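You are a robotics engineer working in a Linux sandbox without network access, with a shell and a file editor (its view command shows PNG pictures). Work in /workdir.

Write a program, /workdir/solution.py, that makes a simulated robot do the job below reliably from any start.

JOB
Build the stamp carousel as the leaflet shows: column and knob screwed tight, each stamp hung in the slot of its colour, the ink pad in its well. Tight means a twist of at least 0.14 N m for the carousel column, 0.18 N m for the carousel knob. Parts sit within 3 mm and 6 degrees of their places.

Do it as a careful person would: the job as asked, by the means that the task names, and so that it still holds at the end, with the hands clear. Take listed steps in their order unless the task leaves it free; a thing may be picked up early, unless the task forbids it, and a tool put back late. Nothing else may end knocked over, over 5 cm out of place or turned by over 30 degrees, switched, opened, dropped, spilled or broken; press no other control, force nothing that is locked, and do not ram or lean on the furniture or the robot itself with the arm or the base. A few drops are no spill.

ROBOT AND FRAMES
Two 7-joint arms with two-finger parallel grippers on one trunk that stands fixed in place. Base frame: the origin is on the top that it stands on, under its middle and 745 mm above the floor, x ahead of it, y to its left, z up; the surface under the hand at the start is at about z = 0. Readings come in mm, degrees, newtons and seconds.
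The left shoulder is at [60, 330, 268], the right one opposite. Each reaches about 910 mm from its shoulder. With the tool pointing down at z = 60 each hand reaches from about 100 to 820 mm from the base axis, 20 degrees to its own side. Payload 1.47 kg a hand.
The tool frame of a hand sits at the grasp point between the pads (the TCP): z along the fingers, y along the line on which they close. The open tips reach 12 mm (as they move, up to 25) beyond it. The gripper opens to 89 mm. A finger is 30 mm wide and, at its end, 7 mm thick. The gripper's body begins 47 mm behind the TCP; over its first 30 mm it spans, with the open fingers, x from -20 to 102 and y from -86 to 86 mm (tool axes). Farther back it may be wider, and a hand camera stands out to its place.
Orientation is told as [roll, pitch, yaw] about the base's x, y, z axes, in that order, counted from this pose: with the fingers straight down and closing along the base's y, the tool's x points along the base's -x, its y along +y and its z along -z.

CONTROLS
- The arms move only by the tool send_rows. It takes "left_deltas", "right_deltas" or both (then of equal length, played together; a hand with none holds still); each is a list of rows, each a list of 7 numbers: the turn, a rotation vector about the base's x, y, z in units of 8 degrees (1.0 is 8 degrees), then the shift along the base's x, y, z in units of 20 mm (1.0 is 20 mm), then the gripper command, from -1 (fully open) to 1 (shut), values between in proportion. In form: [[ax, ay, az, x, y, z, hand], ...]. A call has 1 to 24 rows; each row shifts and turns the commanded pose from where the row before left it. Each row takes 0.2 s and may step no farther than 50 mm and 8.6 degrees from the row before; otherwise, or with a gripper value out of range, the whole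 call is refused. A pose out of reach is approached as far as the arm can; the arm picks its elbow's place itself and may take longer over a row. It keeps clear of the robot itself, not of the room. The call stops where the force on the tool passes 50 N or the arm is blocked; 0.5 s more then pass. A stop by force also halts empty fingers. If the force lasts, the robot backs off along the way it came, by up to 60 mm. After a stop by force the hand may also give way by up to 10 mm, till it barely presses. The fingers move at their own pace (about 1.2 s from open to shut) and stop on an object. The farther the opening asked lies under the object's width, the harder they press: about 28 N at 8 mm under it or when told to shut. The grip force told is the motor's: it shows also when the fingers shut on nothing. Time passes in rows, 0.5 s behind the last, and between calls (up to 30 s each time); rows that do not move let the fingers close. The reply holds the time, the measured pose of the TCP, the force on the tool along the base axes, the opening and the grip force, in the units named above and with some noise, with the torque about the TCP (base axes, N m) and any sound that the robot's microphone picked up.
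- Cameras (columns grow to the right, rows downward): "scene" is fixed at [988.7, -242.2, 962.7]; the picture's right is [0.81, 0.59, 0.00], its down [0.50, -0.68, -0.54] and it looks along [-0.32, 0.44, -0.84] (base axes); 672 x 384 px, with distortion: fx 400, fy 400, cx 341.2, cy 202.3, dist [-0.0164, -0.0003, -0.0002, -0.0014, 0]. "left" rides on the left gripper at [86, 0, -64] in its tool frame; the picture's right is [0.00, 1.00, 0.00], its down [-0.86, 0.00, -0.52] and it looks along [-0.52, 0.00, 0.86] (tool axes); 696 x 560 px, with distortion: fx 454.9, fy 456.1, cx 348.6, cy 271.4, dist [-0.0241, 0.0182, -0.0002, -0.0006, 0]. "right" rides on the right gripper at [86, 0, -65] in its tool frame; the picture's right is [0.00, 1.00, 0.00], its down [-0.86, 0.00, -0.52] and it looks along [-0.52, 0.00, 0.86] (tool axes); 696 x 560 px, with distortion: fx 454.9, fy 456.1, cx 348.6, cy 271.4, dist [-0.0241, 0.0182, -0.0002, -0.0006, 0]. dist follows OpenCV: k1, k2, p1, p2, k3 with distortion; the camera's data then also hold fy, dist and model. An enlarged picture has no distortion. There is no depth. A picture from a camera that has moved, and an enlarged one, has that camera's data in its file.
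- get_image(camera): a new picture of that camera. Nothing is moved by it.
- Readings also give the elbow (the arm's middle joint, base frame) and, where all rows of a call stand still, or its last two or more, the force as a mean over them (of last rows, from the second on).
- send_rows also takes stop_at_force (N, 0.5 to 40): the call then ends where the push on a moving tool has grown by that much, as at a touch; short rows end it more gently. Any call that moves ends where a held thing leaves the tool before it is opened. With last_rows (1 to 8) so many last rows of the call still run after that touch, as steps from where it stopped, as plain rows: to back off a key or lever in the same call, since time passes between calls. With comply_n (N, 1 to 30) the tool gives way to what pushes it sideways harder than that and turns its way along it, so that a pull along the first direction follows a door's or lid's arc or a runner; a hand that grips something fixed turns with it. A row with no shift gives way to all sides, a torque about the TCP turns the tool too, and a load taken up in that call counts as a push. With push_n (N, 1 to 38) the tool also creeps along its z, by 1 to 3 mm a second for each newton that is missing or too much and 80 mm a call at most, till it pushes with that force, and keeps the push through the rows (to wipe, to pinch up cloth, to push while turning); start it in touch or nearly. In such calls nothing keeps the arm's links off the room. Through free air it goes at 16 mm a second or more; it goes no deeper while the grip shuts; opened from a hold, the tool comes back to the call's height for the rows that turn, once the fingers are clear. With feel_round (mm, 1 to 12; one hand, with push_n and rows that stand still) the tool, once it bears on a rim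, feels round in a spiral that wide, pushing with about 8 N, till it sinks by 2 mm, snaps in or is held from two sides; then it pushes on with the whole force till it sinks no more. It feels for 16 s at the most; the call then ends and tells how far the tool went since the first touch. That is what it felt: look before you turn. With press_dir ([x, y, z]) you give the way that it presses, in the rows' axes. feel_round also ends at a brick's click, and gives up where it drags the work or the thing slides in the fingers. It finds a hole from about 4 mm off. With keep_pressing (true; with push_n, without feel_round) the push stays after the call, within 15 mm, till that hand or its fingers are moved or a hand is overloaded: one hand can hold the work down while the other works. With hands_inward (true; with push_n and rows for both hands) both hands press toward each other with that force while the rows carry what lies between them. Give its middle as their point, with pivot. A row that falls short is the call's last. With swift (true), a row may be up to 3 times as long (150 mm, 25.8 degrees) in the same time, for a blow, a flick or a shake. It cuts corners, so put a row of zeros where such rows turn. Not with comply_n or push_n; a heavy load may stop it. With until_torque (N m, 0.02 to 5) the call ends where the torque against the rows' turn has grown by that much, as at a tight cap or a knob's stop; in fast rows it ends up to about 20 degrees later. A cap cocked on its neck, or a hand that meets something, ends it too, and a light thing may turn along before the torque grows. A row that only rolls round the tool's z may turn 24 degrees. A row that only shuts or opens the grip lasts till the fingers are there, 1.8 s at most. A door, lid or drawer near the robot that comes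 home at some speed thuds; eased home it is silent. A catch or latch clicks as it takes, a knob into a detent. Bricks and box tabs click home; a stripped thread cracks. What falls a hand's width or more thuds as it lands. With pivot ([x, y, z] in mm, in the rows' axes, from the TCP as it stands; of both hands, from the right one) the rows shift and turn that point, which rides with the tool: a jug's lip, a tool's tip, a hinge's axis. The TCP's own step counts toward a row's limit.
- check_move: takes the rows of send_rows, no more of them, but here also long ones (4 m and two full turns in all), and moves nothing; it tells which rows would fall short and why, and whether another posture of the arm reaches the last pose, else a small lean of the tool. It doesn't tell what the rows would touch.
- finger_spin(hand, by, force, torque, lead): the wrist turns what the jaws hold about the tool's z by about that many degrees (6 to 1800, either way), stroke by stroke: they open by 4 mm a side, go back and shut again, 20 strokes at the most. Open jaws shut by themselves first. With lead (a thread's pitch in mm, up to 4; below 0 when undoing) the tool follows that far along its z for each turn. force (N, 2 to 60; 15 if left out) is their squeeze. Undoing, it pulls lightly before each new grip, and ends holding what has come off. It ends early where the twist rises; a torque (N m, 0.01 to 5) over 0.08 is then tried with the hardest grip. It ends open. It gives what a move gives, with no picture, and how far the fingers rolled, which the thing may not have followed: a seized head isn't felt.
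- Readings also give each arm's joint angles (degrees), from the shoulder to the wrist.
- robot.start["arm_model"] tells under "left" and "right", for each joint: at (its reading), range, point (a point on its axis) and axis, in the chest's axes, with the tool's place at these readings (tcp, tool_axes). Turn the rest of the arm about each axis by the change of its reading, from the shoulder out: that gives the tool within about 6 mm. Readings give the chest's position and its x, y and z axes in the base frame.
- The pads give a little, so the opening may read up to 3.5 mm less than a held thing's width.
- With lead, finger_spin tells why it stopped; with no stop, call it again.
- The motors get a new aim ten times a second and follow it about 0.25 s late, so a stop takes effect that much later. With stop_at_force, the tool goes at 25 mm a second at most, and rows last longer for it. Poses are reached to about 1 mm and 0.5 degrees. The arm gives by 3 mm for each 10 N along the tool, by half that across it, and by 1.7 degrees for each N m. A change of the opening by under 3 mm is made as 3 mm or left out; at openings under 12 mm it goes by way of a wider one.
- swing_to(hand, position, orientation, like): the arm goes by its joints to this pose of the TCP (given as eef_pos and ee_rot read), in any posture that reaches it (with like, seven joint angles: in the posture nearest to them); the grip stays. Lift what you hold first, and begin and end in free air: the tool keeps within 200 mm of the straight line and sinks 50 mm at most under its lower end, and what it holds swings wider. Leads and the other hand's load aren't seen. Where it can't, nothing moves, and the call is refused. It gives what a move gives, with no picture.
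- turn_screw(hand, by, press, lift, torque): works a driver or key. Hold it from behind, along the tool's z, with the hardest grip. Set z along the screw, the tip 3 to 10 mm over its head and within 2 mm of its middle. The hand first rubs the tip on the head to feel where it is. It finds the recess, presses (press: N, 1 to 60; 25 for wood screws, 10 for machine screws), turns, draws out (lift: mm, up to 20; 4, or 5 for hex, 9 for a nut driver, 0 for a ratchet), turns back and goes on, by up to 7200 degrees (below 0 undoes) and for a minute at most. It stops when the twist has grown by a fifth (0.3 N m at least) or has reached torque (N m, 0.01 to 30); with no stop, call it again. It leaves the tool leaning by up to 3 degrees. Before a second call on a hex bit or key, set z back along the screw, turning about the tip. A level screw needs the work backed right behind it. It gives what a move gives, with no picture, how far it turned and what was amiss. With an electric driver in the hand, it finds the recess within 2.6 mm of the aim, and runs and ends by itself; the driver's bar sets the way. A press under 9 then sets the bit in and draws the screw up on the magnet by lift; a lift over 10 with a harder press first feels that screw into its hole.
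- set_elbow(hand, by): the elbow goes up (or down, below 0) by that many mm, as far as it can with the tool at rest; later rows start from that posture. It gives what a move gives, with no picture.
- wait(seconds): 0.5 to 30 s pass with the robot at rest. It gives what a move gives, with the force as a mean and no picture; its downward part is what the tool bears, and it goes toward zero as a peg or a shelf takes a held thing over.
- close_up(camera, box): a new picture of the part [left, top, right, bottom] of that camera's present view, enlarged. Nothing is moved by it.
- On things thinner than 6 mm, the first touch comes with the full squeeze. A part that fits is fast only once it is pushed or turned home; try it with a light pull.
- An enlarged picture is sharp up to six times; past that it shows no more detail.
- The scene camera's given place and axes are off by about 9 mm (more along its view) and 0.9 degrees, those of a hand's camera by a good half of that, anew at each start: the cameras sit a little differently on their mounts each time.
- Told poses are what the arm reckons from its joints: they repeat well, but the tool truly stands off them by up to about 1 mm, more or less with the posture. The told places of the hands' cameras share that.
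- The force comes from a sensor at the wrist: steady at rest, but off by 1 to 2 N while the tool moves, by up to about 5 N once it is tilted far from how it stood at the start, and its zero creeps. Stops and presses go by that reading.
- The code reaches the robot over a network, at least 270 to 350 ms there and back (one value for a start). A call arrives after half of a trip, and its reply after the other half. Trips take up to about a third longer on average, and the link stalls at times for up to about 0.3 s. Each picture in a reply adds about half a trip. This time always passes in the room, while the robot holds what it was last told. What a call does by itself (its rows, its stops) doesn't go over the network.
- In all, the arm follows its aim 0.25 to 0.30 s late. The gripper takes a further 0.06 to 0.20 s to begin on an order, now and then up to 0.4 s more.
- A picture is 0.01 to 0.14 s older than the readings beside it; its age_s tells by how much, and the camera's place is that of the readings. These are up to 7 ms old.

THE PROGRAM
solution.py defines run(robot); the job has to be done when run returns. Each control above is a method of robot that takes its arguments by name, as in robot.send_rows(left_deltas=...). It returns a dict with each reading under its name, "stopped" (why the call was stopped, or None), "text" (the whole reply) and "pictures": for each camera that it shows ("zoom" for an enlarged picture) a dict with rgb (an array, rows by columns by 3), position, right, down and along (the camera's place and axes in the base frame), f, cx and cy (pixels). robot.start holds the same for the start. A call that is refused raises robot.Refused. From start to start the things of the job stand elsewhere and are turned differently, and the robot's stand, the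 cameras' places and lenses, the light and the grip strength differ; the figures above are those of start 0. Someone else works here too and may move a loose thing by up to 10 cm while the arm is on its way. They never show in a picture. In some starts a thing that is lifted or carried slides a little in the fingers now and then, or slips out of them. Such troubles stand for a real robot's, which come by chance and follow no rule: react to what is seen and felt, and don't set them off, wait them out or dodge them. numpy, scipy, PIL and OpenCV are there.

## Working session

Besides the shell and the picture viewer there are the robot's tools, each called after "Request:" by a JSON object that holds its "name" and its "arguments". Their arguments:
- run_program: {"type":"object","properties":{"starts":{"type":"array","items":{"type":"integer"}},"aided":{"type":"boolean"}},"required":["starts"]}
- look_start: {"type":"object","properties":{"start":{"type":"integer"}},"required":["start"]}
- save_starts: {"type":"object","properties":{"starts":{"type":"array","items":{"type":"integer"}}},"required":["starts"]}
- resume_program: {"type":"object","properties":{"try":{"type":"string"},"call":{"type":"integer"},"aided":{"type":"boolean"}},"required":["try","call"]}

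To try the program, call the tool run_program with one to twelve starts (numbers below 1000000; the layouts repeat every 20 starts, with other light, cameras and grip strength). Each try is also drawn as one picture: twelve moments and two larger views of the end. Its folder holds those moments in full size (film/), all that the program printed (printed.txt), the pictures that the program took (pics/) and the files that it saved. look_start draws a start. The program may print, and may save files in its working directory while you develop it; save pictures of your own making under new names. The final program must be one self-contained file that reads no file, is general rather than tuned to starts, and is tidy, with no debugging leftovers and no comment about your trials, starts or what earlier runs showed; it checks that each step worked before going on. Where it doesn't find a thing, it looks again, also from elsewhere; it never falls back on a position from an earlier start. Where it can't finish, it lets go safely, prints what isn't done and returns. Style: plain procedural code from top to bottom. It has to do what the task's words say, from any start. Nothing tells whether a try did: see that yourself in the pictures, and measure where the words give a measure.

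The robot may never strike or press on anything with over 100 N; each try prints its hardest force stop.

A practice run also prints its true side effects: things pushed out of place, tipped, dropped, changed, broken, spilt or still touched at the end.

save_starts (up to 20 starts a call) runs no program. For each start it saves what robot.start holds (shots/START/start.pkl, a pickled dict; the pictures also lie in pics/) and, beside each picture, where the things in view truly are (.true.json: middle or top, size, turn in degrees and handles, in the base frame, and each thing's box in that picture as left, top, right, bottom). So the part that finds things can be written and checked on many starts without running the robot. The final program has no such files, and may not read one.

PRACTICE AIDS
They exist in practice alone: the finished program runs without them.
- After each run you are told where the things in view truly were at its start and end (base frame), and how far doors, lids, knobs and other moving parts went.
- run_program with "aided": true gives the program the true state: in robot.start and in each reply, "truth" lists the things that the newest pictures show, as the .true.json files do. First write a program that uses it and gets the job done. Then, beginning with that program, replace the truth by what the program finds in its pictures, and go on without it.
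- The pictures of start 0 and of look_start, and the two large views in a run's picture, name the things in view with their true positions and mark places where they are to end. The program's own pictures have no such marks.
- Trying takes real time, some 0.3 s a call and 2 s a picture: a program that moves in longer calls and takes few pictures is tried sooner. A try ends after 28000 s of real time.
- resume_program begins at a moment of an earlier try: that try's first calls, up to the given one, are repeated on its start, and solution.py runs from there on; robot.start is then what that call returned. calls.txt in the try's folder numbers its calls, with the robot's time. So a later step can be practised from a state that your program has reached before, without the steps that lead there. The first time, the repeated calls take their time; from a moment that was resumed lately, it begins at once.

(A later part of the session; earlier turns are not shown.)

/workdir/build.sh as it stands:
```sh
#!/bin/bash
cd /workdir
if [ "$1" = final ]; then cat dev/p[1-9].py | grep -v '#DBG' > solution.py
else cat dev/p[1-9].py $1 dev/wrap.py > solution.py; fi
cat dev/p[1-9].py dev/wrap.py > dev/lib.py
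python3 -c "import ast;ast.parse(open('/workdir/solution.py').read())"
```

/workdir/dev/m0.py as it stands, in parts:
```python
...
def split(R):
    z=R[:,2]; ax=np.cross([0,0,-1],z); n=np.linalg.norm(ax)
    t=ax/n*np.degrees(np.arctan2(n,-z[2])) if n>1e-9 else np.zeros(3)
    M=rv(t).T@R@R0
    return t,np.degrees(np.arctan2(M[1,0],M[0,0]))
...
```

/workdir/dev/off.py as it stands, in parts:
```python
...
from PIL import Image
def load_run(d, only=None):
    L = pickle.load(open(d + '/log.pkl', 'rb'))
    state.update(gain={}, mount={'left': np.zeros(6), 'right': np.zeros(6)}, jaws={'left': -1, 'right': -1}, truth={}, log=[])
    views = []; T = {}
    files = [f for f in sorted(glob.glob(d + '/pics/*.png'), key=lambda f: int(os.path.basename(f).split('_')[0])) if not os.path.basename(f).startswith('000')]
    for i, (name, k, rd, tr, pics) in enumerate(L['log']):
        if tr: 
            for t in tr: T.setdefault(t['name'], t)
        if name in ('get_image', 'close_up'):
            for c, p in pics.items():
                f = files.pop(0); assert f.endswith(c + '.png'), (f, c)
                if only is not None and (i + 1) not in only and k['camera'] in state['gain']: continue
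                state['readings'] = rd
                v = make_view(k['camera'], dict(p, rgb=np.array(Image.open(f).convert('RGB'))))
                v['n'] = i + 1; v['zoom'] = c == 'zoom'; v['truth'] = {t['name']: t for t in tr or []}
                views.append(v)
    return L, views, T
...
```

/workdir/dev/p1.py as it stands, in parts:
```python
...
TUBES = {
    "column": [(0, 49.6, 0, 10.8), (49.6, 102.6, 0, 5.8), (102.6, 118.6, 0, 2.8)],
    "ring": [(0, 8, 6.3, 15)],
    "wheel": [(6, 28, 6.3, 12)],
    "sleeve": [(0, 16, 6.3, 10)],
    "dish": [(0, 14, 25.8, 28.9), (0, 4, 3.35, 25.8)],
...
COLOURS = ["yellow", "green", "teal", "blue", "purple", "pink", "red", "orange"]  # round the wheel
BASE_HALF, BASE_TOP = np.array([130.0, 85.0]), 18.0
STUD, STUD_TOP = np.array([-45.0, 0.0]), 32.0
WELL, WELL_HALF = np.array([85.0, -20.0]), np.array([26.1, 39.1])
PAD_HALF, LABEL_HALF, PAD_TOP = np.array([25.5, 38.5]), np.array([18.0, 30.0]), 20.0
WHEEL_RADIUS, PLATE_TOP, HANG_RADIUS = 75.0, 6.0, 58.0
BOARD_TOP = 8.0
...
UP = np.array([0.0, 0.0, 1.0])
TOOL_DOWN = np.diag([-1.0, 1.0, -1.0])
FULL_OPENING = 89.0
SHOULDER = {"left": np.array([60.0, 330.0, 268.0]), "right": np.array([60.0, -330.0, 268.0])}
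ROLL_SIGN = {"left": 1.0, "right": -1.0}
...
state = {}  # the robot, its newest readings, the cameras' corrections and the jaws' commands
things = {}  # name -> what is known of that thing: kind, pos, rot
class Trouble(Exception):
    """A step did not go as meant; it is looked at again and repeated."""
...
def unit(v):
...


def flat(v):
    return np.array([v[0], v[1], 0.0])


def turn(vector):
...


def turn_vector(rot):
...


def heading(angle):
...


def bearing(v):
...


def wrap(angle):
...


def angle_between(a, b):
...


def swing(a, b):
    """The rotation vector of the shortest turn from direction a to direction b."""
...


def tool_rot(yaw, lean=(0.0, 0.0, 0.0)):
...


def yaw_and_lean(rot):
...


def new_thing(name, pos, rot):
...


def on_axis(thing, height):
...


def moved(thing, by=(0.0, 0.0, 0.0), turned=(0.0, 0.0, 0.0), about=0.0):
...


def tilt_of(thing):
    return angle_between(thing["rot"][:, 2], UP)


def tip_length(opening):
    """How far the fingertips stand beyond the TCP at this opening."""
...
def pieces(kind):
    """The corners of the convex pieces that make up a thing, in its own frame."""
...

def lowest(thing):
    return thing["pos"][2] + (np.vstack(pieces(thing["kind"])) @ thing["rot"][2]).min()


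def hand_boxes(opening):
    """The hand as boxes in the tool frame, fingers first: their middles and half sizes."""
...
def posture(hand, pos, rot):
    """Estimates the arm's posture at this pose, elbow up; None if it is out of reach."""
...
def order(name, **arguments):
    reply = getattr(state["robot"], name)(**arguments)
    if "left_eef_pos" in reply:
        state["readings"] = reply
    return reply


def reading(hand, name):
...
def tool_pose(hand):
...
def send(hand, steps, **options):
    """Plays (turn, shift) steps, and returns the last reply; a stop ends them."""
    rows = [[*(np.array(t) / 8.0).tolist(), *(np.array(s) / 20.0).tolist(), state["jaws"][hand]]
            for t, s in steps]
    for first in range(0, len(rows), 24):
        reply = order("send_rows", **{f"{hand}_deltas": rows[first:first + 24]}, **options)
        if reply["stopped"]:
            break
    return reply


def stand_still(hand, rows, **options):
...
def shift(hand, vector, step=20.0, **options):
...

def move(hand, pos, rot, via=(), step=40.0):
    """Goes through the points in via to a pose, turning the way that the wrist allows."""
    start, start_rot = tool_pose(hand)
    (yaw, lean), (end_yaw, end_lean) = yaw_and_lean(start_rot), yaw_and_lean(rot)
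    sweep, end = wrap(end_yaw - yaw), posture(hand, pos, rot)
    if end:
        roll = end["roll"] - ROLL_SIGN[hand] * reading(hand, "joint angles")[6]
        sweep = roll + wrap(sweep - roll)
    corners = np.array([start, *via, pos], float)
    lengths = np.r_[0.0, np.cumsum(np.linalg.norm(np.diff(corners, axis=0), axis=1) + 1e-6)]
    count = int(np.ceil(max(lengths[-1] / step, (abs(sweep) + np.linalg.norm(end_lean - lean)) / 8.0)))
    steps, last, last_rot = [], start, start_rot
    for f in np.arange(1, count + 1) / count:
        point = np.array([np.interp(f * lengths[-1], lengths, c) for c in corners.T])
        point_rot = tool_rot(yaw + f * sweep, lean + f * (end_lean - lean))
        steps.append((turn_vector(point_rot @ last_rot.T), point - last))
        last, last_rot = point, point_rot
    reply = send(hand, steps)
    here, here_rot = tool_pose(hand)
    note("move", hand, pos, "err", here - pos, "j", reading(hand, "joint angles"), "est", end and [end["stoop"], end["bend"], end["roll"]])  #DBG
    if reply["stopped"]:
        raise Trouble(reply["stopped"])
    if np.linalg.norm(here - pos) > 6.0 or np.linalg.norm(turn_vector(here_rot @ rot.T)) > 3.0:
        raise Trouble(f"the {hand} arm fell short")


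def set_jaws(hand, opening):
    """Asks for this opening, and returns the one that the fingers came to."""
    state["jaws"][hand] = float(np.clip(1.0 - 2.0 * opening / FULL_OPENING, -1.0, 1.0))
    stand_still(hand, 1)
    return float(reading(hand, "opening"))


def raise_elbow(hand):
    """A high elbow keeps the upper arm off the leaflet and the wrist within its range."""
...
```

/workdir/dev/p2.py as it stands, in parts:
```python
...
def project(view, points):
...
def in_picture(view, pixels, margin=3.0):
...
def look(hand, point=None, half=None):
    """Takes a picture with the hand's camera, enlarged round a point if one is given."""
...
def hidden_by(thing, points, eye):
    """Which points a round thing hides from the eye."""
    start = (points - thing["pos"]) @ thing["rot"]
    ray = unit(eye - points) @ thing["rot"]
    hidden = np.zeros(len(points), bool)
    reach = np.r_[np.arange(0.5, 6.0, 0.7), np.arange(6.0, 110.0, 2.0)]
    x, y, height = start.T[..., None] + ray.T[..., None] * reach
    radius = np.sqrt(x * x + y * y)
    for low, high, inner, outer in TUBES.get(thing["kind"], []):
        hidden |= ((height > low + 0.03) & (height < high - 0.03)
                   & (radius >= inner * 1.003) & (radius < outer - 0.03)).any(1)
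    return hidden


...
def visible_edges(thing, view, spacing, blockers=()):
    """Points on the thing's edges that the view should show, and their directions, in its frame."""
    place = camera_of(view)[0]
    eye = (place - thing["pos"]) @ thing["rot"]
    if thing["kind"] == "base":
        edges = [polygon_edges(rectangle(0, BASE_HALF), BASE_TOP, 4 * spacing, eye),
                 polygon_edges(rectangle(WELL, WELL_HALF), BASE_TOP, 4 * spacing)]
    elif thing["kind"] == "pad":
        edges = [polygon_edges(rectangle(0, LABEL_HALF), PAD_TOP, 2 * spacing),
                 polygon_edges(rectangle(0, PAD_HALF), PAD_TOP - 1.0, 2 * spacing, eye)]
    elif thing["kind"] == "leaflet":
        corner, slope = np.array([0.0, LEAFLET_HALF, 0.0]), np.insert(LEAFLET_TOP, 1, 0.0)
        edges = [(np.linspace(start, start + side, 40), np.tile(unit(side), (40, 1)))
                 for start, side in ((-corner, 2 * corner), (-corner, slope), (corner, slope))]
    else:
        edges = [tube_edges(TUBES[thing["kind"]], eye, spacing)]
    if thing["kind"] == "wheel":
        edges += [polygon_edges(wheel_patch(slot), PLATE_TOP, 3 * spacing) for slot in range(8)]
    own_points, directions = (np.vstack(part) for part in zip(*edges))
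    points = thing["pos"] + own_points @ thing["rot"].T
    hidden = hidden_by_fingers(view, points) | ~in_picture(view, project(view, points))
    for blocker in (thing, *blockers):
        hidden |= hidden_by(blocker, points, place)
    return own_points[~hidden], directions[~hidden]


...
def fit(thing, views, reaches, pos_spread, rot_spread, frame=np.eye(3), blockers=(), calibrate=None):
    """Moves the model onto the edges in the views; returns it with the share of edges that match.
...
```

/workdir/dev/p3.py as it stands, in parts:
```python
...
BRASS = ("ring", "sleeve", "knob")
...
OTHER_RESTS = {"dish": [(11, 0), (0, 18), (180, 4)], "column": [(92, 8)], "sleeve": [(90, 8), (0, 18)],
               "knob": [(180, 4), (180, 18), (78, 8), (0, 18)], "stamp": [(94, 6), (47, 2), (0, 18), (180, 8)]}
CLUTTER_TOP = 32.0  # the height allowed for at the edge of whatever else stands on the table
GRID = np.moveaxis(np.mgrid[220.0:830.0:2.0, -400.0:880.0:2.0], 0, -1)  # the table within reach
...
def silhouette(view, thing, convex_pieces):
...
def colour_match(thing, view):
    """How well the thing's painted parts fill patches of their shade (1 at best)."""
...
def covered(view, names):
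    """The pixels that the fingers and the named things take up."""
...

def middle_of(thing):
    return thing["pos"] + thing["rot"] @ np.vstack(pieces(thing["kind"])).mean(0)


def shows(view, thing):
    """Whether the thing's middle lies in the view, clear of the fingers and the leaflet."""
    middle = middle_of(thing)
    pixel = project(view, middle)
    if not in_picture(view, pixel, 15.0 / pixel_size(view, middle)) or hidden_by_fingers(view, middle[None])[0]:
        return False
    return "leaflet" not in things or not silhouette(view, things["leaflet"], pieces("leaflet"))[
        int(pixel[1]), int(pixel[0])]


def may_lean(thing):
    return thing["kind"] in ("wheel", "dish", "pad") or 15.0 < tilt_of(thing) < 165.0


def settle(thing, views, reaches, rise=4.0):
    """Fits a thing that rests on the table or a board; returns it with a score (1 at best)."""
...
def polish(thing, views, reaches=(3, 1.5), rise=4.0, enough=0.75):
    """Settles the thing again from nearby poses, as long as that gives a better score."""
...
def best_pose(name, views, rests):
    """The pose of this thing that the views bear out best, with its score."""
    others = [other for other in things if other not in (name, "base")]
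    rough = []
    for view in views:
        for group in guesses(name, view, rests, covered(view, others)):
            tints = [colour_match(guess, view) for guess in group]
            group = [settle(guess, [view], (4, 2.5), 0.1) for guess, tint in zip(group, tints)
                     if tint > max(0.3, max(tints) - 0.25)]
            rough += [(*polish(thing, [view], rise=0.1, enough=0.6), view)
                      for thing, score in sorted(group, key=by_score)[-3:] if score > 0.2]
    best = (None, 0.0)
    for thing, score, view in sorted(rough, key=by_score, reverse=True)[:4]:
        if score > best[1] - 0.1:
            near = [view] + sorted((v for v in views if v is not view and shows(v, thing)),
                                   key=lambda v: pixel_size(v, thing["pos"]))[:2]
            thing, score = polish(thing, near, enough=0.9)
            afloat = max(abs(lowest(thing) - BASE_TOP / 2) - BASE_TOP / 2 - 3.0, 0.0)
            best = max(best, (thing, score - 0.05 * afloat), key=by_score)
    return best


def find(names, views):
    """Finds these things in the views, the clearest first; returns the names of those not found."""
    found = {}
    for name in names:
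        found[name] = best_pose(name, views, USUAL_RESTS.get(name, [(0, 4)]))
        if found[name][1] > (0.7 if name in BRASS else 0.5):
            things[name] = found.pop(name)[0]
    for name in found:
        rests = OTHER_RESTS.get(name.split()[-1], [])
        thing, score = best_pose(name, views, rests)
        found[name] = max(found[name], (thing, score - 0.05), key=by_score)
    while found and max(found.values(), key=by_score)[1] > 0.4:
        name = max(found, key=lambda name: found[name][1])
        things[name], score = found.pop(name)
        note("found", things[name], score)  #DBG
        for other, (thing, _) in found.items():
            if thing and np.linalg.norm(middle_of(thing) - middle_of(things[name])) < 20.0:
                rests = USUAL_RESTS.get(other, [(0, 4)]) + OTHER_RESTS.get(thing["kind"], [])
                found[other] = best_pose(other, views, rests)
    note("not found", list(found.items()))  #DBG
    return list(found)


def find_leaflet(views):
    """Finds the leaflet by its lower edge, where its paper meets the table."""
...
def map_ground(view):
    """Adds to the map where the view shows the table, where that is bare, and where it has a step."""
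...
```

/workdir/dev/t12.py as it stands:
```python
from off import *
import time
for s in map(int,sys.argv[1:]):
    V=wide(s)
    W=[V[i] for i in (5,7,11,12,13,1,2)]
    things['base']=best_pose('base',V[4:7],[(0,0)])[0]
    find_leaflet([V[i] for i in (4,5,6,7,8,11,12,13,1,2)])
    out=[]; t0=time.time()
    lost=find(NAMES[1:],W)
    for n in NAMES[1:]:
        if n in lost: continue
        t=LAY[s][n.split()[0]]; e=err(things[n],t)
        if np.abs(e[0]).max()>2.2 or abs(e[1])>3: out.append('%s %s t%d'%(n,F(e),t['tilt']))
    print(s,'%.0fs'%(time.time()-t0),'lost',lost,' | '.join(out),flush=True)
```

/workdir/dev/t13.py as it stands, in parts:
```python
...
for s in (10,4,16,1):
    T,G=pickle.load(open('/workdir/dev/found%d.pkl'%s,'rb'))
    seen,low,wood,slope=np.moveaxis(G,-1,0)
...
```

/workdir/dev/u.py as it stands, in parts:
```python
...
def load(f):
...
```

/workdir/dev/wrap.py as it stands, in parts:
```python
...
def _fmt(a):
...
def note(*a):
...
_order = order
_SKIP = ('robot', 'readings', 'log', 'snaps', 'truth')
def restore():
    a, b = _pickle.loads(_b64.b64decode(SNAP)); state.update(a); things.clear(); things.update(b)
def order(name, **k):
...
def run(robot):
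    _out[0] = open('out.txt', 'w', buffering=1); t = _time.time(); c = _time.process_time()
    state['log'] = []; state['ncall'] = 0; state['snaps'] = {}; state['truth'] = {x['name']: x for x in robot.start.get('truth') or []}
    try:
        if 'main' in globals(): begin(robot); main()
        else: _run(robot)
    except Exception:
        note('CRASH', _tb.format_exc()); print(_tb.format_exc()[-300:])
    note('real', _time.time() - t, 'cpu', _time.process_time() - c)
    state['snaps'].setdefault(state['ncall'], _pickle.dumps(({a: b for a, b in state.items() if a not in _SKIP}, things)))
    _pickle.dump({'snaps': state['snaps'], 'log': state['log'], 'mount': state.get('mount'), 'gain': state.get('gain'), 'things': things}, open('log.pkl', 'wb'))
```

View /workdir/v/a.png

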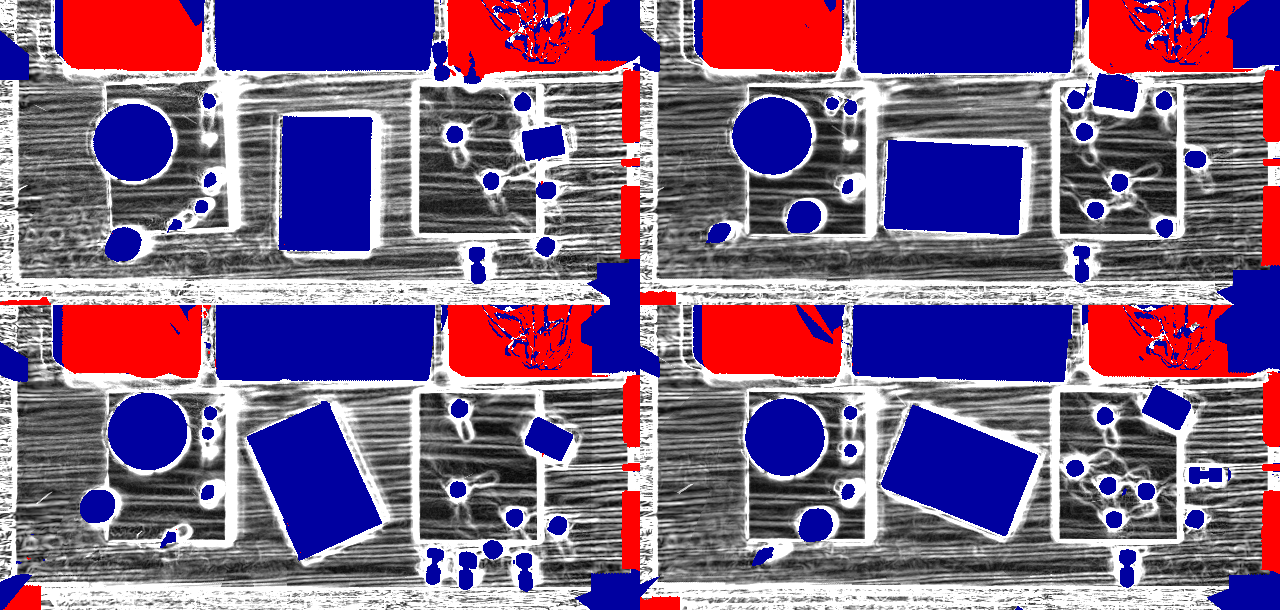

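```bash
cd /workdir
python3 - <<'E'
import pickle,numpy as np
L=pickle.load(open('/workdir/runs/008_start10/log.pkl','rb'))
k=0
for name,a,rd,tr,p in L['log']:
    if name=='get_image':
        h=a['camera']; print(k,h,rd[h+'_eef_pos'],rd[h+'_ee_rot'],rd[h+'_joint angles'][6]); k+=1
print([l for l in L['log'] if l[0]=='send_rows'][3][2]['text'])
E
grep -n "pivot" dev/e*.py | cut -c1-260 | head -5; grep -h "stamp\|slot" runs/015_start19/out.txt | cut -c1-220 | tail -32
```

```text
0 right [519.4, -260.1, 298.8] [0.0, -0.2, 90.3] 98.8
1 right [498.3, -73.7, 252.4] [-0.1, 0.0, -26.1] -123.4
2 right [491.2, -93.0, 191.6] [0.0, 0.0, -151.3] -0.2
3 right [552.3, -168.3, 252.3] [0.0, 0.2, 84.1] 112.7
4 left [540.4, 340.8, 330.5] [-0.1, 0.0, -89.8] 89.0
5 left [582.0, 330.0, 286.1] [0.2, 0.1, -33.7] 149.1
6 left [650.0, 262.4, 206.1] [-0.2, 0.0, -94.8] 96.2
7 left [609.8, 326.4, 285.9] [0.2, -0.2, -157.4] 26.7
8 left [639.4, 289.4, 205.5] [0.0, 0.0, 140.7] -27.4
9 left [521.9, 218.5, 286.3] [0.0, 0.2, 78.5] -88.5
10 left [591.1, 191.3, 206.3] [0.1, 0.0, 16.8] -142.0
11 left [550.5, 499.6, 320.6] [0.0, 0.0, 89.8] -108.2
12 left [539.0, 699.6, 320.3] [-0.3, -0.2, -90.0] 48.5
13 left [560.4, 0.7, 300.8] [0.2, 0.2, -89.9] 126.6
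time: 10.6
left_eef_pos: [407.2, 494.2, 319.5]
left_ee_rot: [0.0, 0.1, 0.0]
left_wrist_force: [-0.4, 0.1, 0.1]
left_moment: [-0.01, -0.05, -0.01]
left_opening: 88.9
left_grip_force: 0.1
left_joint angles: [-44.2, -19.2, 15.9, 120.5, 5.3, 78.2, 149.8]
left_elbow: [34.9, 286.0, 561.0]
right_eef_pos: [519.6, -260.5, 298.9]
right_ee_rot: [0.0, -0.2, 90.1]
right_wrist_force: [-0.1, -0.1, -0.1]
right_moment: [0.01, -0.01, 0.0]
right_opening: 88.9
right_grip_force: 0.1
right_joint angles: [22.9, -2.9, -14.1, 108.4, -0.5, 74.4, 98.9]
right_elbow: [98.0, -328.1, 562.9]
right joints allow a turn about the tool's z of: [70.0, -270.0]
chest position: [-0.0, 0.2, 267.8]
chest axes: [[1.0, 0.0, 0.0], [0.0, 1.0, 0.0], [0.0, 0.0, 1.0]]
193 493s seen <stamp  [425.4 561.9 7.9] ax[ 0.    -0.001  1.   ] yaw68.0> 0.90
198 500s held <stamp  [0.4 -0.2 65.9] ax[ 0.005  0.003 -1.   ] yaw-36.1> -> <stamp  [0.1 -0.1 65.5] ax[-0.002  0.012 -1.   ] yaw-36.1> 0.85
198 500s slot 123.00 {'elbow': array([173.05711164, 332.35620744, 543.38668776]), 'wrist': array([475.2182893 , 338.65350624, 364.50011268]), 'bearing': np.float64(1.1939204828293586), 'stoop': np.float64(12.124457509026
212 524s seen <stamp  [455.8 652.3 7.7] ax[ 0.    -0.003  1.   ] yaw167.0> 0.92
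217 531s held <stamp  [-0.1 -0.5 65.4] ax[ 0.004  0.008 -1.   ] yaw-128.2> -> <stamp  [-0.7 -0.4 65.2] ax[-0.005  0.02  -1.   ] yaw-128.2> 0.75
217 531s slot 167.15 {'elbow': array([145.79040354, 322.66422251, 552.97628503]), 'wrist': array([441.05424855, 297.41676151, 364.50011268]), 'bearing': np.float64(-4.887366882221744), 'stoop': np.float64(6.6118016780503
233 562s seen <stamp  [555.2 707.7 -0.1] ax[ 0.001 -0.002  1.   ] yaw-138.0> 0.92
238 569s held <stamp  [0.1 0.1 65.7] ax[-0.001  0.001 -1.   ] yaw175.2> -> <stamp  [-0.1 0.3 65.9] ax[-0.01   0.009 -1.   ] yaw175.2> 0.81
238 569s slot 212.04 {'elbow': array([159.57219381, 308.82679041, 547.75411242]), 'wrist': array([452.61891293, 246.5128113 , 364.50011268]), 'bearing': np.float64(-12.004672091594678), 'stoop': np.float64(9.795712078321
252 597s seen <stamp  [574.7 575.8 7.9] ax[ 0.    -0.001  1.   ] yaw133.0> 0.88
257 604s held <stamp  [0.7 -0.5 66.2] ax[-0.     0.003 -1.   ] yaw-107.6> -> <stamp  [0.7 0.0 66.0] ax[-0.006  0.013 -1.   ] yaw-107.6> 0.75
257 604s slot 256.72 {'elbow': array([201.69730416, 293.034065  , 527.19236803]), 'wrist': array([502.86139207, 214.46650041, 364.50011268]), 'bearing': np.float64(-14.62141191357483), 'stoop': np.float64(19.265791832530
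```

```bash
cd /workdir && python3 - <<'E'
p=open('/workdir/dev/p1.py').read()
p=p.replace('''    reply = getattr(state["robot"], name)(**arguments)
''','''    try:
        reply = getattr(state["robot"], name)(**arguments)
    except state["robot"].Refused as refusal:
        raise Trouble(f"the robot refused: {refusal}") from None
''')
a=p.index('def move(hand'); b=p.index('def set_jaws')
p=p[:a]+'''def follow(hand, poses):
    """Takes the tool through these poses, one a row."""
    track = [tool_pose(hand), *poses]
    reply = send(hand, [(turn_vector(rot @ last_rot.T), pos - last)
                        for (last, last_rot), (pos, rot) in zip(track, track[1:])])
    (here, here_rot), (pos, rot) = tool_pose(hand), poses[-1]
    if len(poses) > 6: note("  at", hand, pos, yaw_and_lean(rot), "err", here - pos, "j", reading(hand, "joint angles"), "est", [(posture(hand, pos, rot) or {}).get(k) for k in ("stoop", "bend", "roll")])  #DBG
    if reply["stopped"]:
        raise Trouble(reply["stopped"])
    if np.linalg.norm(here - pos) > 6.0 or np.linalg.norm(turn_vector(here_rot @ rot.T)) > 3.0:
        raise Trouble(f"the {hand} arm fell short")


def move(hand, pos, rot, step=20.0):
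    """Goes straight to a pose nearby."""
    start, start_rot = tool_pose(hand)
    sweep = turn_vector(rot @ start_rot.T)
    count = 1 + int(max(np.linalg.norm(pos - start) / step, np.linalg.norm(sweep) / 6.0))
    follow(hand, [(start + share * (pos - start), turn(share * sweep) @ start_rot)
                  for share in np.linspace(0, 1, count + 1)[1:]])


def turn_about(hand, point, angle):
    """Turns the tool about the plumb line through a point."""
    pos, rot = tool_pose(hand)
    turns = [turn(UP * part) for part in np.linspace(0, angle, 2 + int(abs(angle) / 4.0))[1:]]
    follow(hand, [(point + part @ (pos - point), part @ rot) for part in turns] + 2 * [
        (point + turns[-1] @ (pos - point), turns[-1] @ rot)])


def feel_along(hand, vector, force=4.0, step=2.5, enough=0.0):
    """Moves by a vector until the tool touches something; returns how far it stopped short.

    A touch counts if it comes twice at the same place, or no more than enough before the end.
    """
    goal, way, left = tool_pose(hand)[0] + vector, unit(vector), np.linalg.norm(vector)
    for attempt in range(5):
        stopped = shift(hand, way * left, step, stop_at_force=force)["stopped"]
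        before, left = left, (goal - tool_pose(hand)[0]) @ way
        if not stopped:
            return 0.0
        if left < max(enough, 0.5) or (attempt and before - left < 1.5):
            break
    return max(left, 0.1)


'''+p[b:]
p=p.replace('''    state["jaws"][hand] = float(np.clip(1.0 - 2.0 * opening / FULL_OPENING, -1.0, 1.0))
''','''    state["jaws"][hand] = opening
''')
p=p.replace('''    rows = [[*(np.array(t) / 8.0).tolist(), *(np.array(s) / 20.0).tolist(), state["jaws"][hand]]
            for t, s in steps]
''','''    grip = float(np.clip(1.0 - 2.0 * state["jaws"][hand] / FULL_OPENING, -1.0, 1.0))
    rows = [[*(np.array(t) / 8.0).tolist(), *(np.array(s) / 20.0).tolist(), grip] for t, s in steps]
''')
open('/workdir/dev/p1.py','w').write(p)

p=open('/workdir/dev/p2.py').read()
p=p.replace('''    """Which points a round thing hides from the eye."""''','''    """Which points a part hides from the eye."""''')
p=p.replace('''    for low, high, inner, outer in TUBES.get(thing["kind"], []):
''','''    if thing["kind"] == "pad":
        return ((np.abs(x) < PAD_HALF[0]) & (np.abs(y) < PAD_HALF[1]) & (height > 0) & (height < PAD_TOP - 1.0)).any(1)
    plate = [(0, PLATE_TOP, 6.3, WHEEL_RADIUS)] if thing["kind"] == "wheel" else []
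    for low, high, inner, outer in TUBES.get(thing["kind"], []) + plate:
''')
p=p.replace('''    reach = np.r_[np.arange(0.5, 6.0, 0.7), np.arange(6.0, 110.0, 2.0)]''','''    reach = np.r_[np.arange(0.5, 6.0, 0.7), np.arange(6.0, 60.0, 2.0), np.arange(60.0, 170.0, 4.0)]''')
open('/workdir/dev/p2.py','w').write(p)

p=open('/workdir/dev/p3.py').read()
a=p.index('def shows'); b=p.index('def may_lean')
p=p[:a]+'''def shows(view, thing):
    """Whether the view holds the whole thing, with little in front of it."""
    corners = thing["pos"] + np.vstack(pieces(thing["kind"])) @ thing["rot"].T
    if not in_picture(view, project(view, corners)).all():
        return False
    inside = silhouette(view, thing, pieces(thing["kind"]))
    return (inside & covered(view, others_than(thing["name"]))).sum() < 0.3 * inside.sum()


def others_than(name):
    """The things whose places are sure and that may hide this one."""
    return [other for other in things if name != "base" and other not in (name, "base", *state["doubtful"])]


'''+p[b:]
p=p.replace('''    others = [other for other in things if other not in (name, "base")]
    rough = []''','''    rough = []''').replace('covered(view, others)):','covered(view, others_than(name))):')
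p=p.replace('''            best = max(best, (thing, score - 0.05 * afloat), key=by_score)''','''            refuted = sum(np.linalg.norm(thing["pos"] - pos) < 20.0 for pos in state["refuted"].get(name, []))
            best = max(best, (thing, score - 0.05 * afloat - 0.12 * refuted), key=by_score)''')
p=p.replace('def find(names, views):','def find(names, views, least=0.4):')
p=p.replace('''(0.7 if name in BRASS else 0.5):
            things[name] = found.pop(name)[0]''','''(0.7 if name in BRASS else max(least, 0.5)):
            accept(*found.pop(name))''')
p=p.replace('key=by_score)[1] > 0.4:','key=by_score)[1] > least:')
p=p.replace('''        things[name], score = found.pop(name)
        note("found", things[name], score)  #DBG
''','''        accept(*found.pop(name))
''')
p=p.replace('''    note("not found", list(found.items()))  #DBG''','''    if found: note("not found", list(found.items()))  #DBG''')
p=p.replace('''def find(names''','''def accept(thing, score):
    """Takes a newly found pose as true; what is built on the base goes with the base."""
    note("found", thing, score, against_truth(thing))  #DBG
    if thing["name"] == "base":
        for name in state["placed"]:
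            things[name] = in_room(relative(things[name], things["base"]["pos"], things["base"]["rot"]),
                                   thing["pos"], thing["rot"])
    things[thing["name"]] = thing
    state["doubtful"].discard(thing["name"])


def find(names''')
p=p.replace('''def accept(thing, score):''','''def accept(thing, score=1.0):''')
p+='''

def review(view):
    """Checks that the loose things in the view are where they were, and seeks those that are not."""
    for name, thing in things.items():
        if name not in ("base", "leaflet", *state["placed"]) and shows(view, thing):
            if polish(thing, [view], enough=0.4)[1] < 0.36:
                note("doubt", thing, polish(thing, [view], enough=0.4), against_truth(thing))  #DBG
                state["doubtful"].add(name)
    find(sorted(state["doubtful"] - {"base"}), [view], least=0.5)
    map_ground(view)
'''
open('/workdir/dev/p3.py','w').write(p)
p=open('/workdir/dev/p1.py').read()
p=p.replace('''def tilt_of(thing):''','''def relative(thing, pos, rot):
    """The thing as seen from a frame, such as the tool's."""
    return dict(thing, pos=rot.T @ (thing["pos"] - pos), rot=rot.T @ thing["rot"])


def in_room(thing, pos, rot):
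    return dict(thing, pos=pos + rot @ thing["pos"], rot=rot @ thing["rot"])


def tilt_of(thing):''')
open('/workdir/dev/p1.py','w').write(p)
E
cat > dev/p4.py <<'E'


# ---------------------------------------------------------------- room to move

IMPOSSIBLE = 100.0
MARGINS = (2, 5, 9, 15, 30)
CROWDING = np.array([IMPOSSIBLE, 3.0, 1.5, 0.6, 0.2])  # the cost of coming within each margin
MOST_STOOP = {"left": 57.0, "right": 66.0}  # the left upper arm has to pass over the leaflet
PARKED = {"left": np.array([500.0, 480.0, 300.0]), "right": np.array([380.0, -480.0, 300.0])}


def cells(points):
    index = np.clip(np.round((points[:, :2] - GRID[0, 0]) / 2.0), 0, np.array(GRID.shape[:2]) - 1)
    return tuple(index.astype(int).T)


def disc(radius):
    return cv2.getStructuringElement(cv2.MORPH_ELLIPSE, (2 * int(np.ceil(radius / 2.0)) + 1,) * 2)


def tops_of(some_things):
    """How high these things stand over each cell of the grid."""
    tops = np.full(GRID.shape[:2], -50.0, np.float32)
    for thing in some_things:
        for corners in pieces(thing["kind"]):
            corners = thing["pos"] + corners @ thing["rot"].T
            outline = ((corners[:, :2] - GRID[0, 0])[:, ::-1] * 8).astype(np.int32)
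            heights, layer = np.ceil(corners[:, 2]), np.full_like(tops, -50.0)
            for below, level in zip(np.unique(heights), np.unique(heights)[1:]):
                cv2.fillConvexPoly(layer, cv2.convexHull(outline[heights >= below]), float(level), shift=4)
            tops = np.maximum(tops, layer)
    return tops


def obstacles(without=()):
    """The heights of all that stands on the table, grown by each of the margins."""
    seen, bare = np.moveaxis(state["ground"], -1, 0)[:2]
    clutter = cv2.morphologyEx(((seen > 0.9) & (bare < 0.3)).astype(np.uint8), cv2.MORPH_OPEN, disc(4))
    clutter = cv2.morphologyEx(clutter, cv2.MORPH_CLOSE, disc(8))
    tops = np.where(clutter, CLUTTER_TOP + 25.0 * cv2.erode(clutter, disc(40)), -50.0).astype(np.float32)
    tops = np.maximum(tops, tops_of(thing for name, thing in things.items() if name not in without))
    return np.dstack([cv2.dilate(tops, disc(margin)) + margin for margin in MARGINS])


def roughness():
    """How uneven the table looks at each cell: board edges and pegs stand out."""
    wood, slope = np.moveaxis(state["ground"], -1, 0)[2:]
    return cv2.blur(np.where(wood > 0.9, slope / (wood + 1e-6), 0.035).astype(np.float32), (3, 3))


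@functools.cache
def hand_points(opening):
    """Points on the fingers, and points just outside the rest of the hand, in the tool frame."""
    parts = [[], []]
    for index, (middle, half) in enumerate(zip(*hand_boxes(opening))):
        body = index not in (0, 1, 4, 5)
        steps = [np.linspace(-1, 1, 2 + int(2 * size / (11.0 if body else 5.5))) for size in half]
        lattice = np.stack(np.meshgrid(*steps), -1).reshape(-1, 3)
        parts[body].append(middle + lattice[np.abs(lattice).max(1) == 1.0] * (half + 3.0 * body))
    return [np.vstack(part) for part in parts]


def crowding(maps, points):
    return float(CROWDING @ (maps[cells(points)] > points[:, 2:]).any(0))


def pose_cost(hand, pos, rot, opening, maps, load=None, most_roll=160.0):
    """How awkward or close a pose is for the arm, the hand and what it holds."""
    arm = posture(hand, pos, rot)
    if not arm or abs(arm["roll"]) > most_roll or not 18.0 < arm["bend"] < 135.0 or arm["stoop"] > MOST_STOOP[hand]:
        return IMPOSSIBLE
    fingers, body = (pos + points @ rot.T for points in hand_points(round(opening)))
    forearm = np.linspace(arm["wrist"], arm["elbow"], 8)[:5, None] + 62.0 * np.array([*np.eye(3), *-np.eye(3)])
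    points = [fingers, body, forearm.reshape(-1, 3)]
    if load:
        points.append(pos + (load["pos"] + np.vstack(pieces(load["kind"])) @ load["rot"].T) @ rot.T)
    return (crowding(maps, np.vstack(points)) + IMPOSSIBLE * (body[:, 2].min() < BOARD_TOP + 4.0)
            + (arm["roll"] / 140.0) ** 4 + 0.25 * max(arm["stoop"] - 47.0, 0.0) + 0.1 * max(35.0 - arm["bend"], 0.0))


def route(hand, pos, rot, via):
    """The poses on the way to a pose; between the two via points the tool turns as its wrist allows."""
    start, start_rot = tool_pose(hand)
    (yaw, lean), (end_yaw, end_lean) = yaw_and_lean(start_rot), yaw_and_lean(rot)
    roll = posture(hand, pos, rot)["roll"] - ROLL_SIGN[hand] * reading(hand, "joint angles")[6]
    sweep = roll + wrap(end_yaw - yaw - roll)
    turning = abs(sweep) + np.linalg.norm(end_lean - lean)
    corners = np.column_stack([[start, *via, pos], [0.0, 0.0, 1.0, 1.0]])
    poses = []
    for a, b in zip(corners, corners[1:]):
        count = int(np.ceil(max(np.linalg.norm((b - a)[:3]) / 38.0, (b - a)[3] * turning / 8.0)))
        for *point, share in [*np.linspace(a, b, count + 1)[1:], b][:2 * count]:
            poses.append((np.array(point), tool_rot(yaw + share * sweep, lean + share * (end_lean - lean))))
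    return poses or [(pos, rot)]


def drawn_in(hand, point, height, radius):
    """The point, raised to at least this height and brought within this radius of the shoulder."""
    out = flat(point - SHOULDER[hand])
    return flat(point) - unit(out) * max(np.linalg.norm(out) - radius, 0.0) + UP * max(point[2], height)


def travel(hand, pos, rot):
    """Takes the hand to a pose by the clearest way, with the other hand out of the way."""
    other = "right" if hand == "left" else "left"
    if other in state["at work"]:
        state["at work"].discard(other)
        park(other)
    if not posture(hand, pos, rot):
        raise Trouble(f"the {hand} arm cannot reach there")
    raise_elbow(hand)
    maps, load = obstacles(), state["held"] if state["held"] and state["held"]["hand"] == hand else None
    maps[..., -1] = np.maximum(maps[..., -1], 90.0)
    opening = max(reading(hand, "opening"), state["jaws"][hand])
    ways = {}
    for height in (0.0, 160.0, 210.0, 260.0, 310.0):
        for radius in (900.0, 620.0, 540.0):
            via = [drawn_in(hand, point, height, radius) for point in (tool_pose(hand)[0], pos)]
            key = tuple(np.round(np.concatenate(via)))
            if key not in ways:
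                poses = route(hand, pos, rot, via)
                costs = [pose_cost(hand, *pose, opening, maps, load, 180.0) for pose in poses]
                ways[key] = (sum(cost > IMPOSSIBLE - 1 for cost in costs), poses,
                             sum(crowd_only(pose, opening, maps, load) for pose in poses) + 0.02 * len(poses))
    blocked, poses, cost = min(ways.values(), key=lambda way: (way[0], way[2]))
    if blocked or cost > 4: note("  way", blocked, cost, len(poses))  #DBG
    if blocked > 2:
        raise Trouble(f"the {hand} arm has no clear way")
    state["at work"].add(hand)
    follow(hand, poses)


def park(hand):
    state["jaws"][hand] = FULL_OPENING
    travel(hand, PARKED[hand], tool_rot(bearing(PARKED[hand] - SHOULDER[hand]) - 180.0))
    state["at work"].discard(hand)
E
python3 - <<'E'
p=open('/workdir/dev/p4.py').read()
a=p.index('def crowding'); b=p.index('def route')
p=p[:a]+'''def crowding(maps, pos, rot, opening, load=None):
    """How close the hand at this pose, and what it holds, comes to anything."""
    fingers, body = (pos + points @ rot.T for points in hand_points(round(opening)))
    points = np.vstack([fingers, body] + ([corners_of(in_room(load, pos, rot))] if load else []))
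    return CROWDING @ (maps[cells(points)] > points[:, 2:]).any(0) + IMPOSSIBLE * (body[:, 2].min() < BOARD_TOP + 4.0)


def strain(hand, pos, rot, maps, most_roll=160.0):
    """How awkward a pose is for the arm."""
    arm = posture(hand, pos, rot)
    if not arm or abs(arm["roll"]) > most_roll or not 18.0 < arm["bend"] < 135.0 or arm["stoop"] > MOST_STOOP[hand]:
        return IMPOSSIBLE
    forearm = np.linspace(arm["wrist"], arm["elbow"], 8)[:5]
    return (IMPOSSIBLE * (maps[cells(forearm)][:, -1] > forearm[:, 2] - 55.0).any() + (arm["roll"] / 140.0) ** 4
            + 0.25 * max(arm["stoop"] - 47.0, 0.0) + 0.1 * max(35.0 - arm["bend"], 0.0))


def pose_cost(hand, positions, rot, opening, maps, load=None):
    """The strain and crowding at the worst of these positions of the tool."""
    cost = max(strain(hand, pos, rot, maps) for pos in positions)
    return cost if cost >= IMPOSSIBLE else cost + max(crowding(maps, pos, rot, opening, load) for pos in positions)


'''+p[b:]
a=p.index('                costs = [pose_cost'); b=p.index('    state["at work"].add(hand)')
p=p[:a]+'''                ways[key] = poses, sum(0.02 + crowding(maps, *pose, opening, load)
                                       + 5.0 * (strain(hand, *pose, maps, 180.0) >= IMPOSSIBLE) for pose in poses)
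    poses, cost = min(ways.values(), key=by_score)
    if cost > 4: note("  way", cost, len(poses))  #DBG
    if cost > IMPOSSIBLE + 3.0 * crowding(maps, *tool_pose(hand), opening, load):
        raise Trouble(f"the {hand} arm has no clear way")
'''+p[b:]
open('/workdir/dev/p4.py','w').write(p)
p=open('/workdir/dev/p1.py').read()
p=p.replace('''def lowest(thing):
    return thing["pos"][2] + (np.vstack(pieces(thing["kind"])) @ thing["rot"][2]).min()
''','''def corners_of(thing):
    return thing["pos"] + np.vstack(pieces(thing["kind"])) @ thing["rot"].T


def middle_of(thing):
    corners = corners_of(thing)
    return (corners.min(0) + corners.max(0)) / 2


def lowest(thing):
    return corners_of(thing)[:, 2].min()
''')
open('/workdir/dev/p1.py','w').write(p)
p=open('/workdir/dev/p3.py').read()
a=p.index('def middle_of'); b=p.index('def shows')
p=p[:a]+p[b:]
p=p.replace('''    corners = thing["pos"] + np.vstack(pieces(thing["kind"])) @ thing["rot"].T
    if not in_picture(view, project(view, corners)).all():''','''    if not in_picture(view, project(view, corners_of(thing))).all():''')
open('/workdir/dev/p3.py','w').write(p)
E
cat > dev/p5.py <<'E'


# ---------------------------------------------------------------- looking round

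LOOKOUTS = [("left", (540, 340, 330), -90), ("left", (550, 500, 320), 90), ("left", (540, 700, 320), -90),
            ("left", (560, 0, 300), -90), ("right", (540, -260, 300), 90), ("left", (540, 160, 330), 90),
            ("left", (600, 540, 300), 180), ("right", (620, -120, 300), 180), ("left", (620, 260, 300), 180)]


def look_from(hand, pos, yaw):
    state["jaws"][hand] = FULL_OPENING
    travel(hand, np.array(pos, float), tool_rot(yaw))
    return look(hand)


def viewpoint(hand, point, roll, height, side=0.0):
    """A position and yaw from which the hand's camera, at this roll of the wrist, sees a point."""
    yaw = bearing(point - SHOULDER[hand]) - 180.0 + roll
    pos = point + tool_rot(yaw) @ [0.4 * (height + 64.0) - 86.0, side, -height]
    return drawn_in(hand, pos, 0.0, 630.0 - 0.6 * max(pos[2] - 220.0, 0.0)), yaw


def hand_for(point):
    return min(SHOULDER, key=lambda hand: np.linalg.norm(point - SHOULDER[hand]) - 100.0 * (hand == "left"))


def locate(name):
    """Looks for a thing whose place is not sure: round where it last was, then all over the table."""
    if name in things and name not in state["doubtful"]:
        return things[name]
    state["doubtful"].add(name)
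    lookouts, views = LOOKOUTS, []
    if name in things:
        last = middle_of(things[name])
        near = [(hand_for(last), *viewpoint(hand_for(last), last, roll, 280.0)) for roll in (70.0, -70.0)]
        lookouts = near + sorted(LOOKOUTS, key=lambda lookout: np.linalg.norm(lookout[1] - last))
    for lookout in lookouts:
        views.append(look_from(*lookout))
        review(views[-1])
        if name not in state["doubtful"] or not find([name], views[-3:], least=0.5):
            return things[name]
    if find([name], views, least=0.33):
        raise Trouble(f"the {name} is nowhere to be seen")
    return things[name]


def calibrate(hand, name, stations):
    """Learns how the hand's camera sits on its mount, from views all round a thing."""
    for _ in range(3):
        thing = locate(name)
        views = [look_from(hand, *viewpoint(hand, middle_of(thing), *station)) for station in stations]
        fitted, match = fit(thing, views, (20, 12, 8, 4, 2, 1), (20, 20, 0.01), (0.01, 0.01, 5), calibrate=hand)
        note("calibrated", hand, fitted, match, state["mount"][hand], against_truth(fitted))  #DBG
        if match > 0.7:
            accept(fitted)
            return views
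        state["mount"][hand] = np.zeros(6)
        state["doubtful"].add(name)
    raise Trouble(f"the {hand} camera's views of the {name} do not agree")


def survey():
    """Calibrates both cameras, finds the parts and maps the table."""
    for hand in SHOULDER:
        shift(hand, UP * max(320.0 - tool_pose(hand)[0][2], 0.0))
    views = [look_from(*LOOKOUTS[0])]
    find(["base"], views)
    views += calibrate("left", "base", [(140, 270, 60), (47, 190, 60), (-46, 270, -60), (-139, 190, -60)])
    views += [look_from(*lookout) for lookout in LOOKOUTS[1:4]]
    find_leaflet(views)
    find(["wheel"], views)
    views += calibrate("right", "wheel", [(-110, 230), (0, 170), (110, 230)])
    views.append(look_from(*LOOKOUTS[4]))
    find([name for name in ("pad", *STAMPS, *STACK) if name not in things], views[5:] + views[1:5:2])
    state["ground"][:] = 0.0
    for view in views:
        map_ground(view)


# ---------------------------------------------------------------- gripping

# Where a part can be held: (from height, to height, width, how far the fingertips go past the middle).
HOLDS = {"column": [(55, 95, 11.6, 13)], "ring": [(0, 8, 30, 3)], "wheel": [(6, 28, 24, 8)],
         "sleeve": [(0, 16, 20, 5)], "dish": [(0, 14, 58, 4)], "knob": [(20, 31, 27.4, 8.5), (0, 20, 13.2, 7)],
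         "stamp": [(38, 59, 22, 7.5), (3, 13, 27.8, 5)], "pad": [(10, 20, 77, 3), (10, 20, 51, 3)]}
HOVER, LIFT, SPARE = 90.0, 75.0, 14.0  # spare: how much wider than a part the fingers are opened


def overlap(thing, hold, pos, rot):
    """How much of the line along which the pads would touch the thing lies on them."""
    low, high, width, _ = hold
    line = (thing["pos"] + np.arange(low + 0.5, high)[:, None] * thing["rot"][:, 2] - pos) @ rot
    return int(((np.abs(line[:, 0]) < 13.0) & (line[:, 2] < tip_length(width) - 2.0)).sum())


def surroundings(thing):
    """The obstacles round a thing, what the fingertips must stay above, and the table's roughness."""
    under = [name for name in things if name == "base" and lowest(thing) > BASE_TOP - 5.0]
    maps = obstacles(without=[thing["name"], *under])
    return maps, np.maximum(np.maximum(maps[..., 0] - 0.8, tops_of([thing])), lowest(thing)), roughness()


def make_grasp(thing, hand, hold, closing, lean, around):
    """The grasp that closes along about this direction, with the tool leaning about it."""
    (low, high, width, depth), (maps, floor, rough), axis = hold, around, thing["rot"][:, 2]
    if abs(axis[2]) > 0.85:
        down, across = -axis * np.sign(axis[2]), unit(closing - (closing @ axis) * axis)
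    else:
        down, across, depth = -UP, unit(np.cross(axis, UP)), max(depth, 8.0)
    if thing["kind"] == "pad":
        across = thing["rot"][:, int(width > 60.0)]
    across = across * np.sign(across @ closing)
    along = turn(across * lean) @ down
    rot = np.column_stack([np.cross(across, along), across, along])
    pos = on_axis(thing, (low + high) / 2) + along * (depth - tip_length(width))
    opening = min(width + SPARE, FULL_OPENING)
    fingers = np.vstack([pos + along * (tip_length(width) - tip_length(gap)) + hand_points(round(gap))[0] @ rot.T
                         for gap in (width + 10.0, opening)])
    rise = max((floor[cells(fingers)] + 1.0 - fingers[:, 2]).max(), 0.0)
    pos, low_tips = pos + UP * rise, fingers[fingers[:, 2] + rise < lowest(thing) + 12.0]
    contact = overlap(thing, hold, pos, rot)
    cost = IMPOSSIBLE if contact < 4 else pose_cost(
        hand, [pos, pos - along * HOVER / 3, pos - along * HOVER, pos + UP * LIFT], rot, opening, maps)
    cost += (0.3 * max(7 - contact, 0) + 2.0 * HOLDS[thing["kind"]].index(hold) + 0.04 * abs(lean)
             + 4.0 * abs(across[2]) + 60.0 * rough[cells(low_tips)].max(initial=0.0)
             + 3.0 * sum(np.linalg.norm(turn_vector(rot @ failed.T)) % 180.0 < 35.0
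                         for failed in state["failed"].get(thing["name"], [])))
    return {"hand": hand, "hold": hold, "lean": lean, "pos": pos, "rot": rot, "cost": cost,
            "held": dict(relative(thing, pos, rot), hand=hand, hold=hold)}


def grasps(thing, hands, holds, leans):
    """The possible grasps of a thing, the easiest first."""
    around, found = surroundings(thing), []
    for hold in holds:
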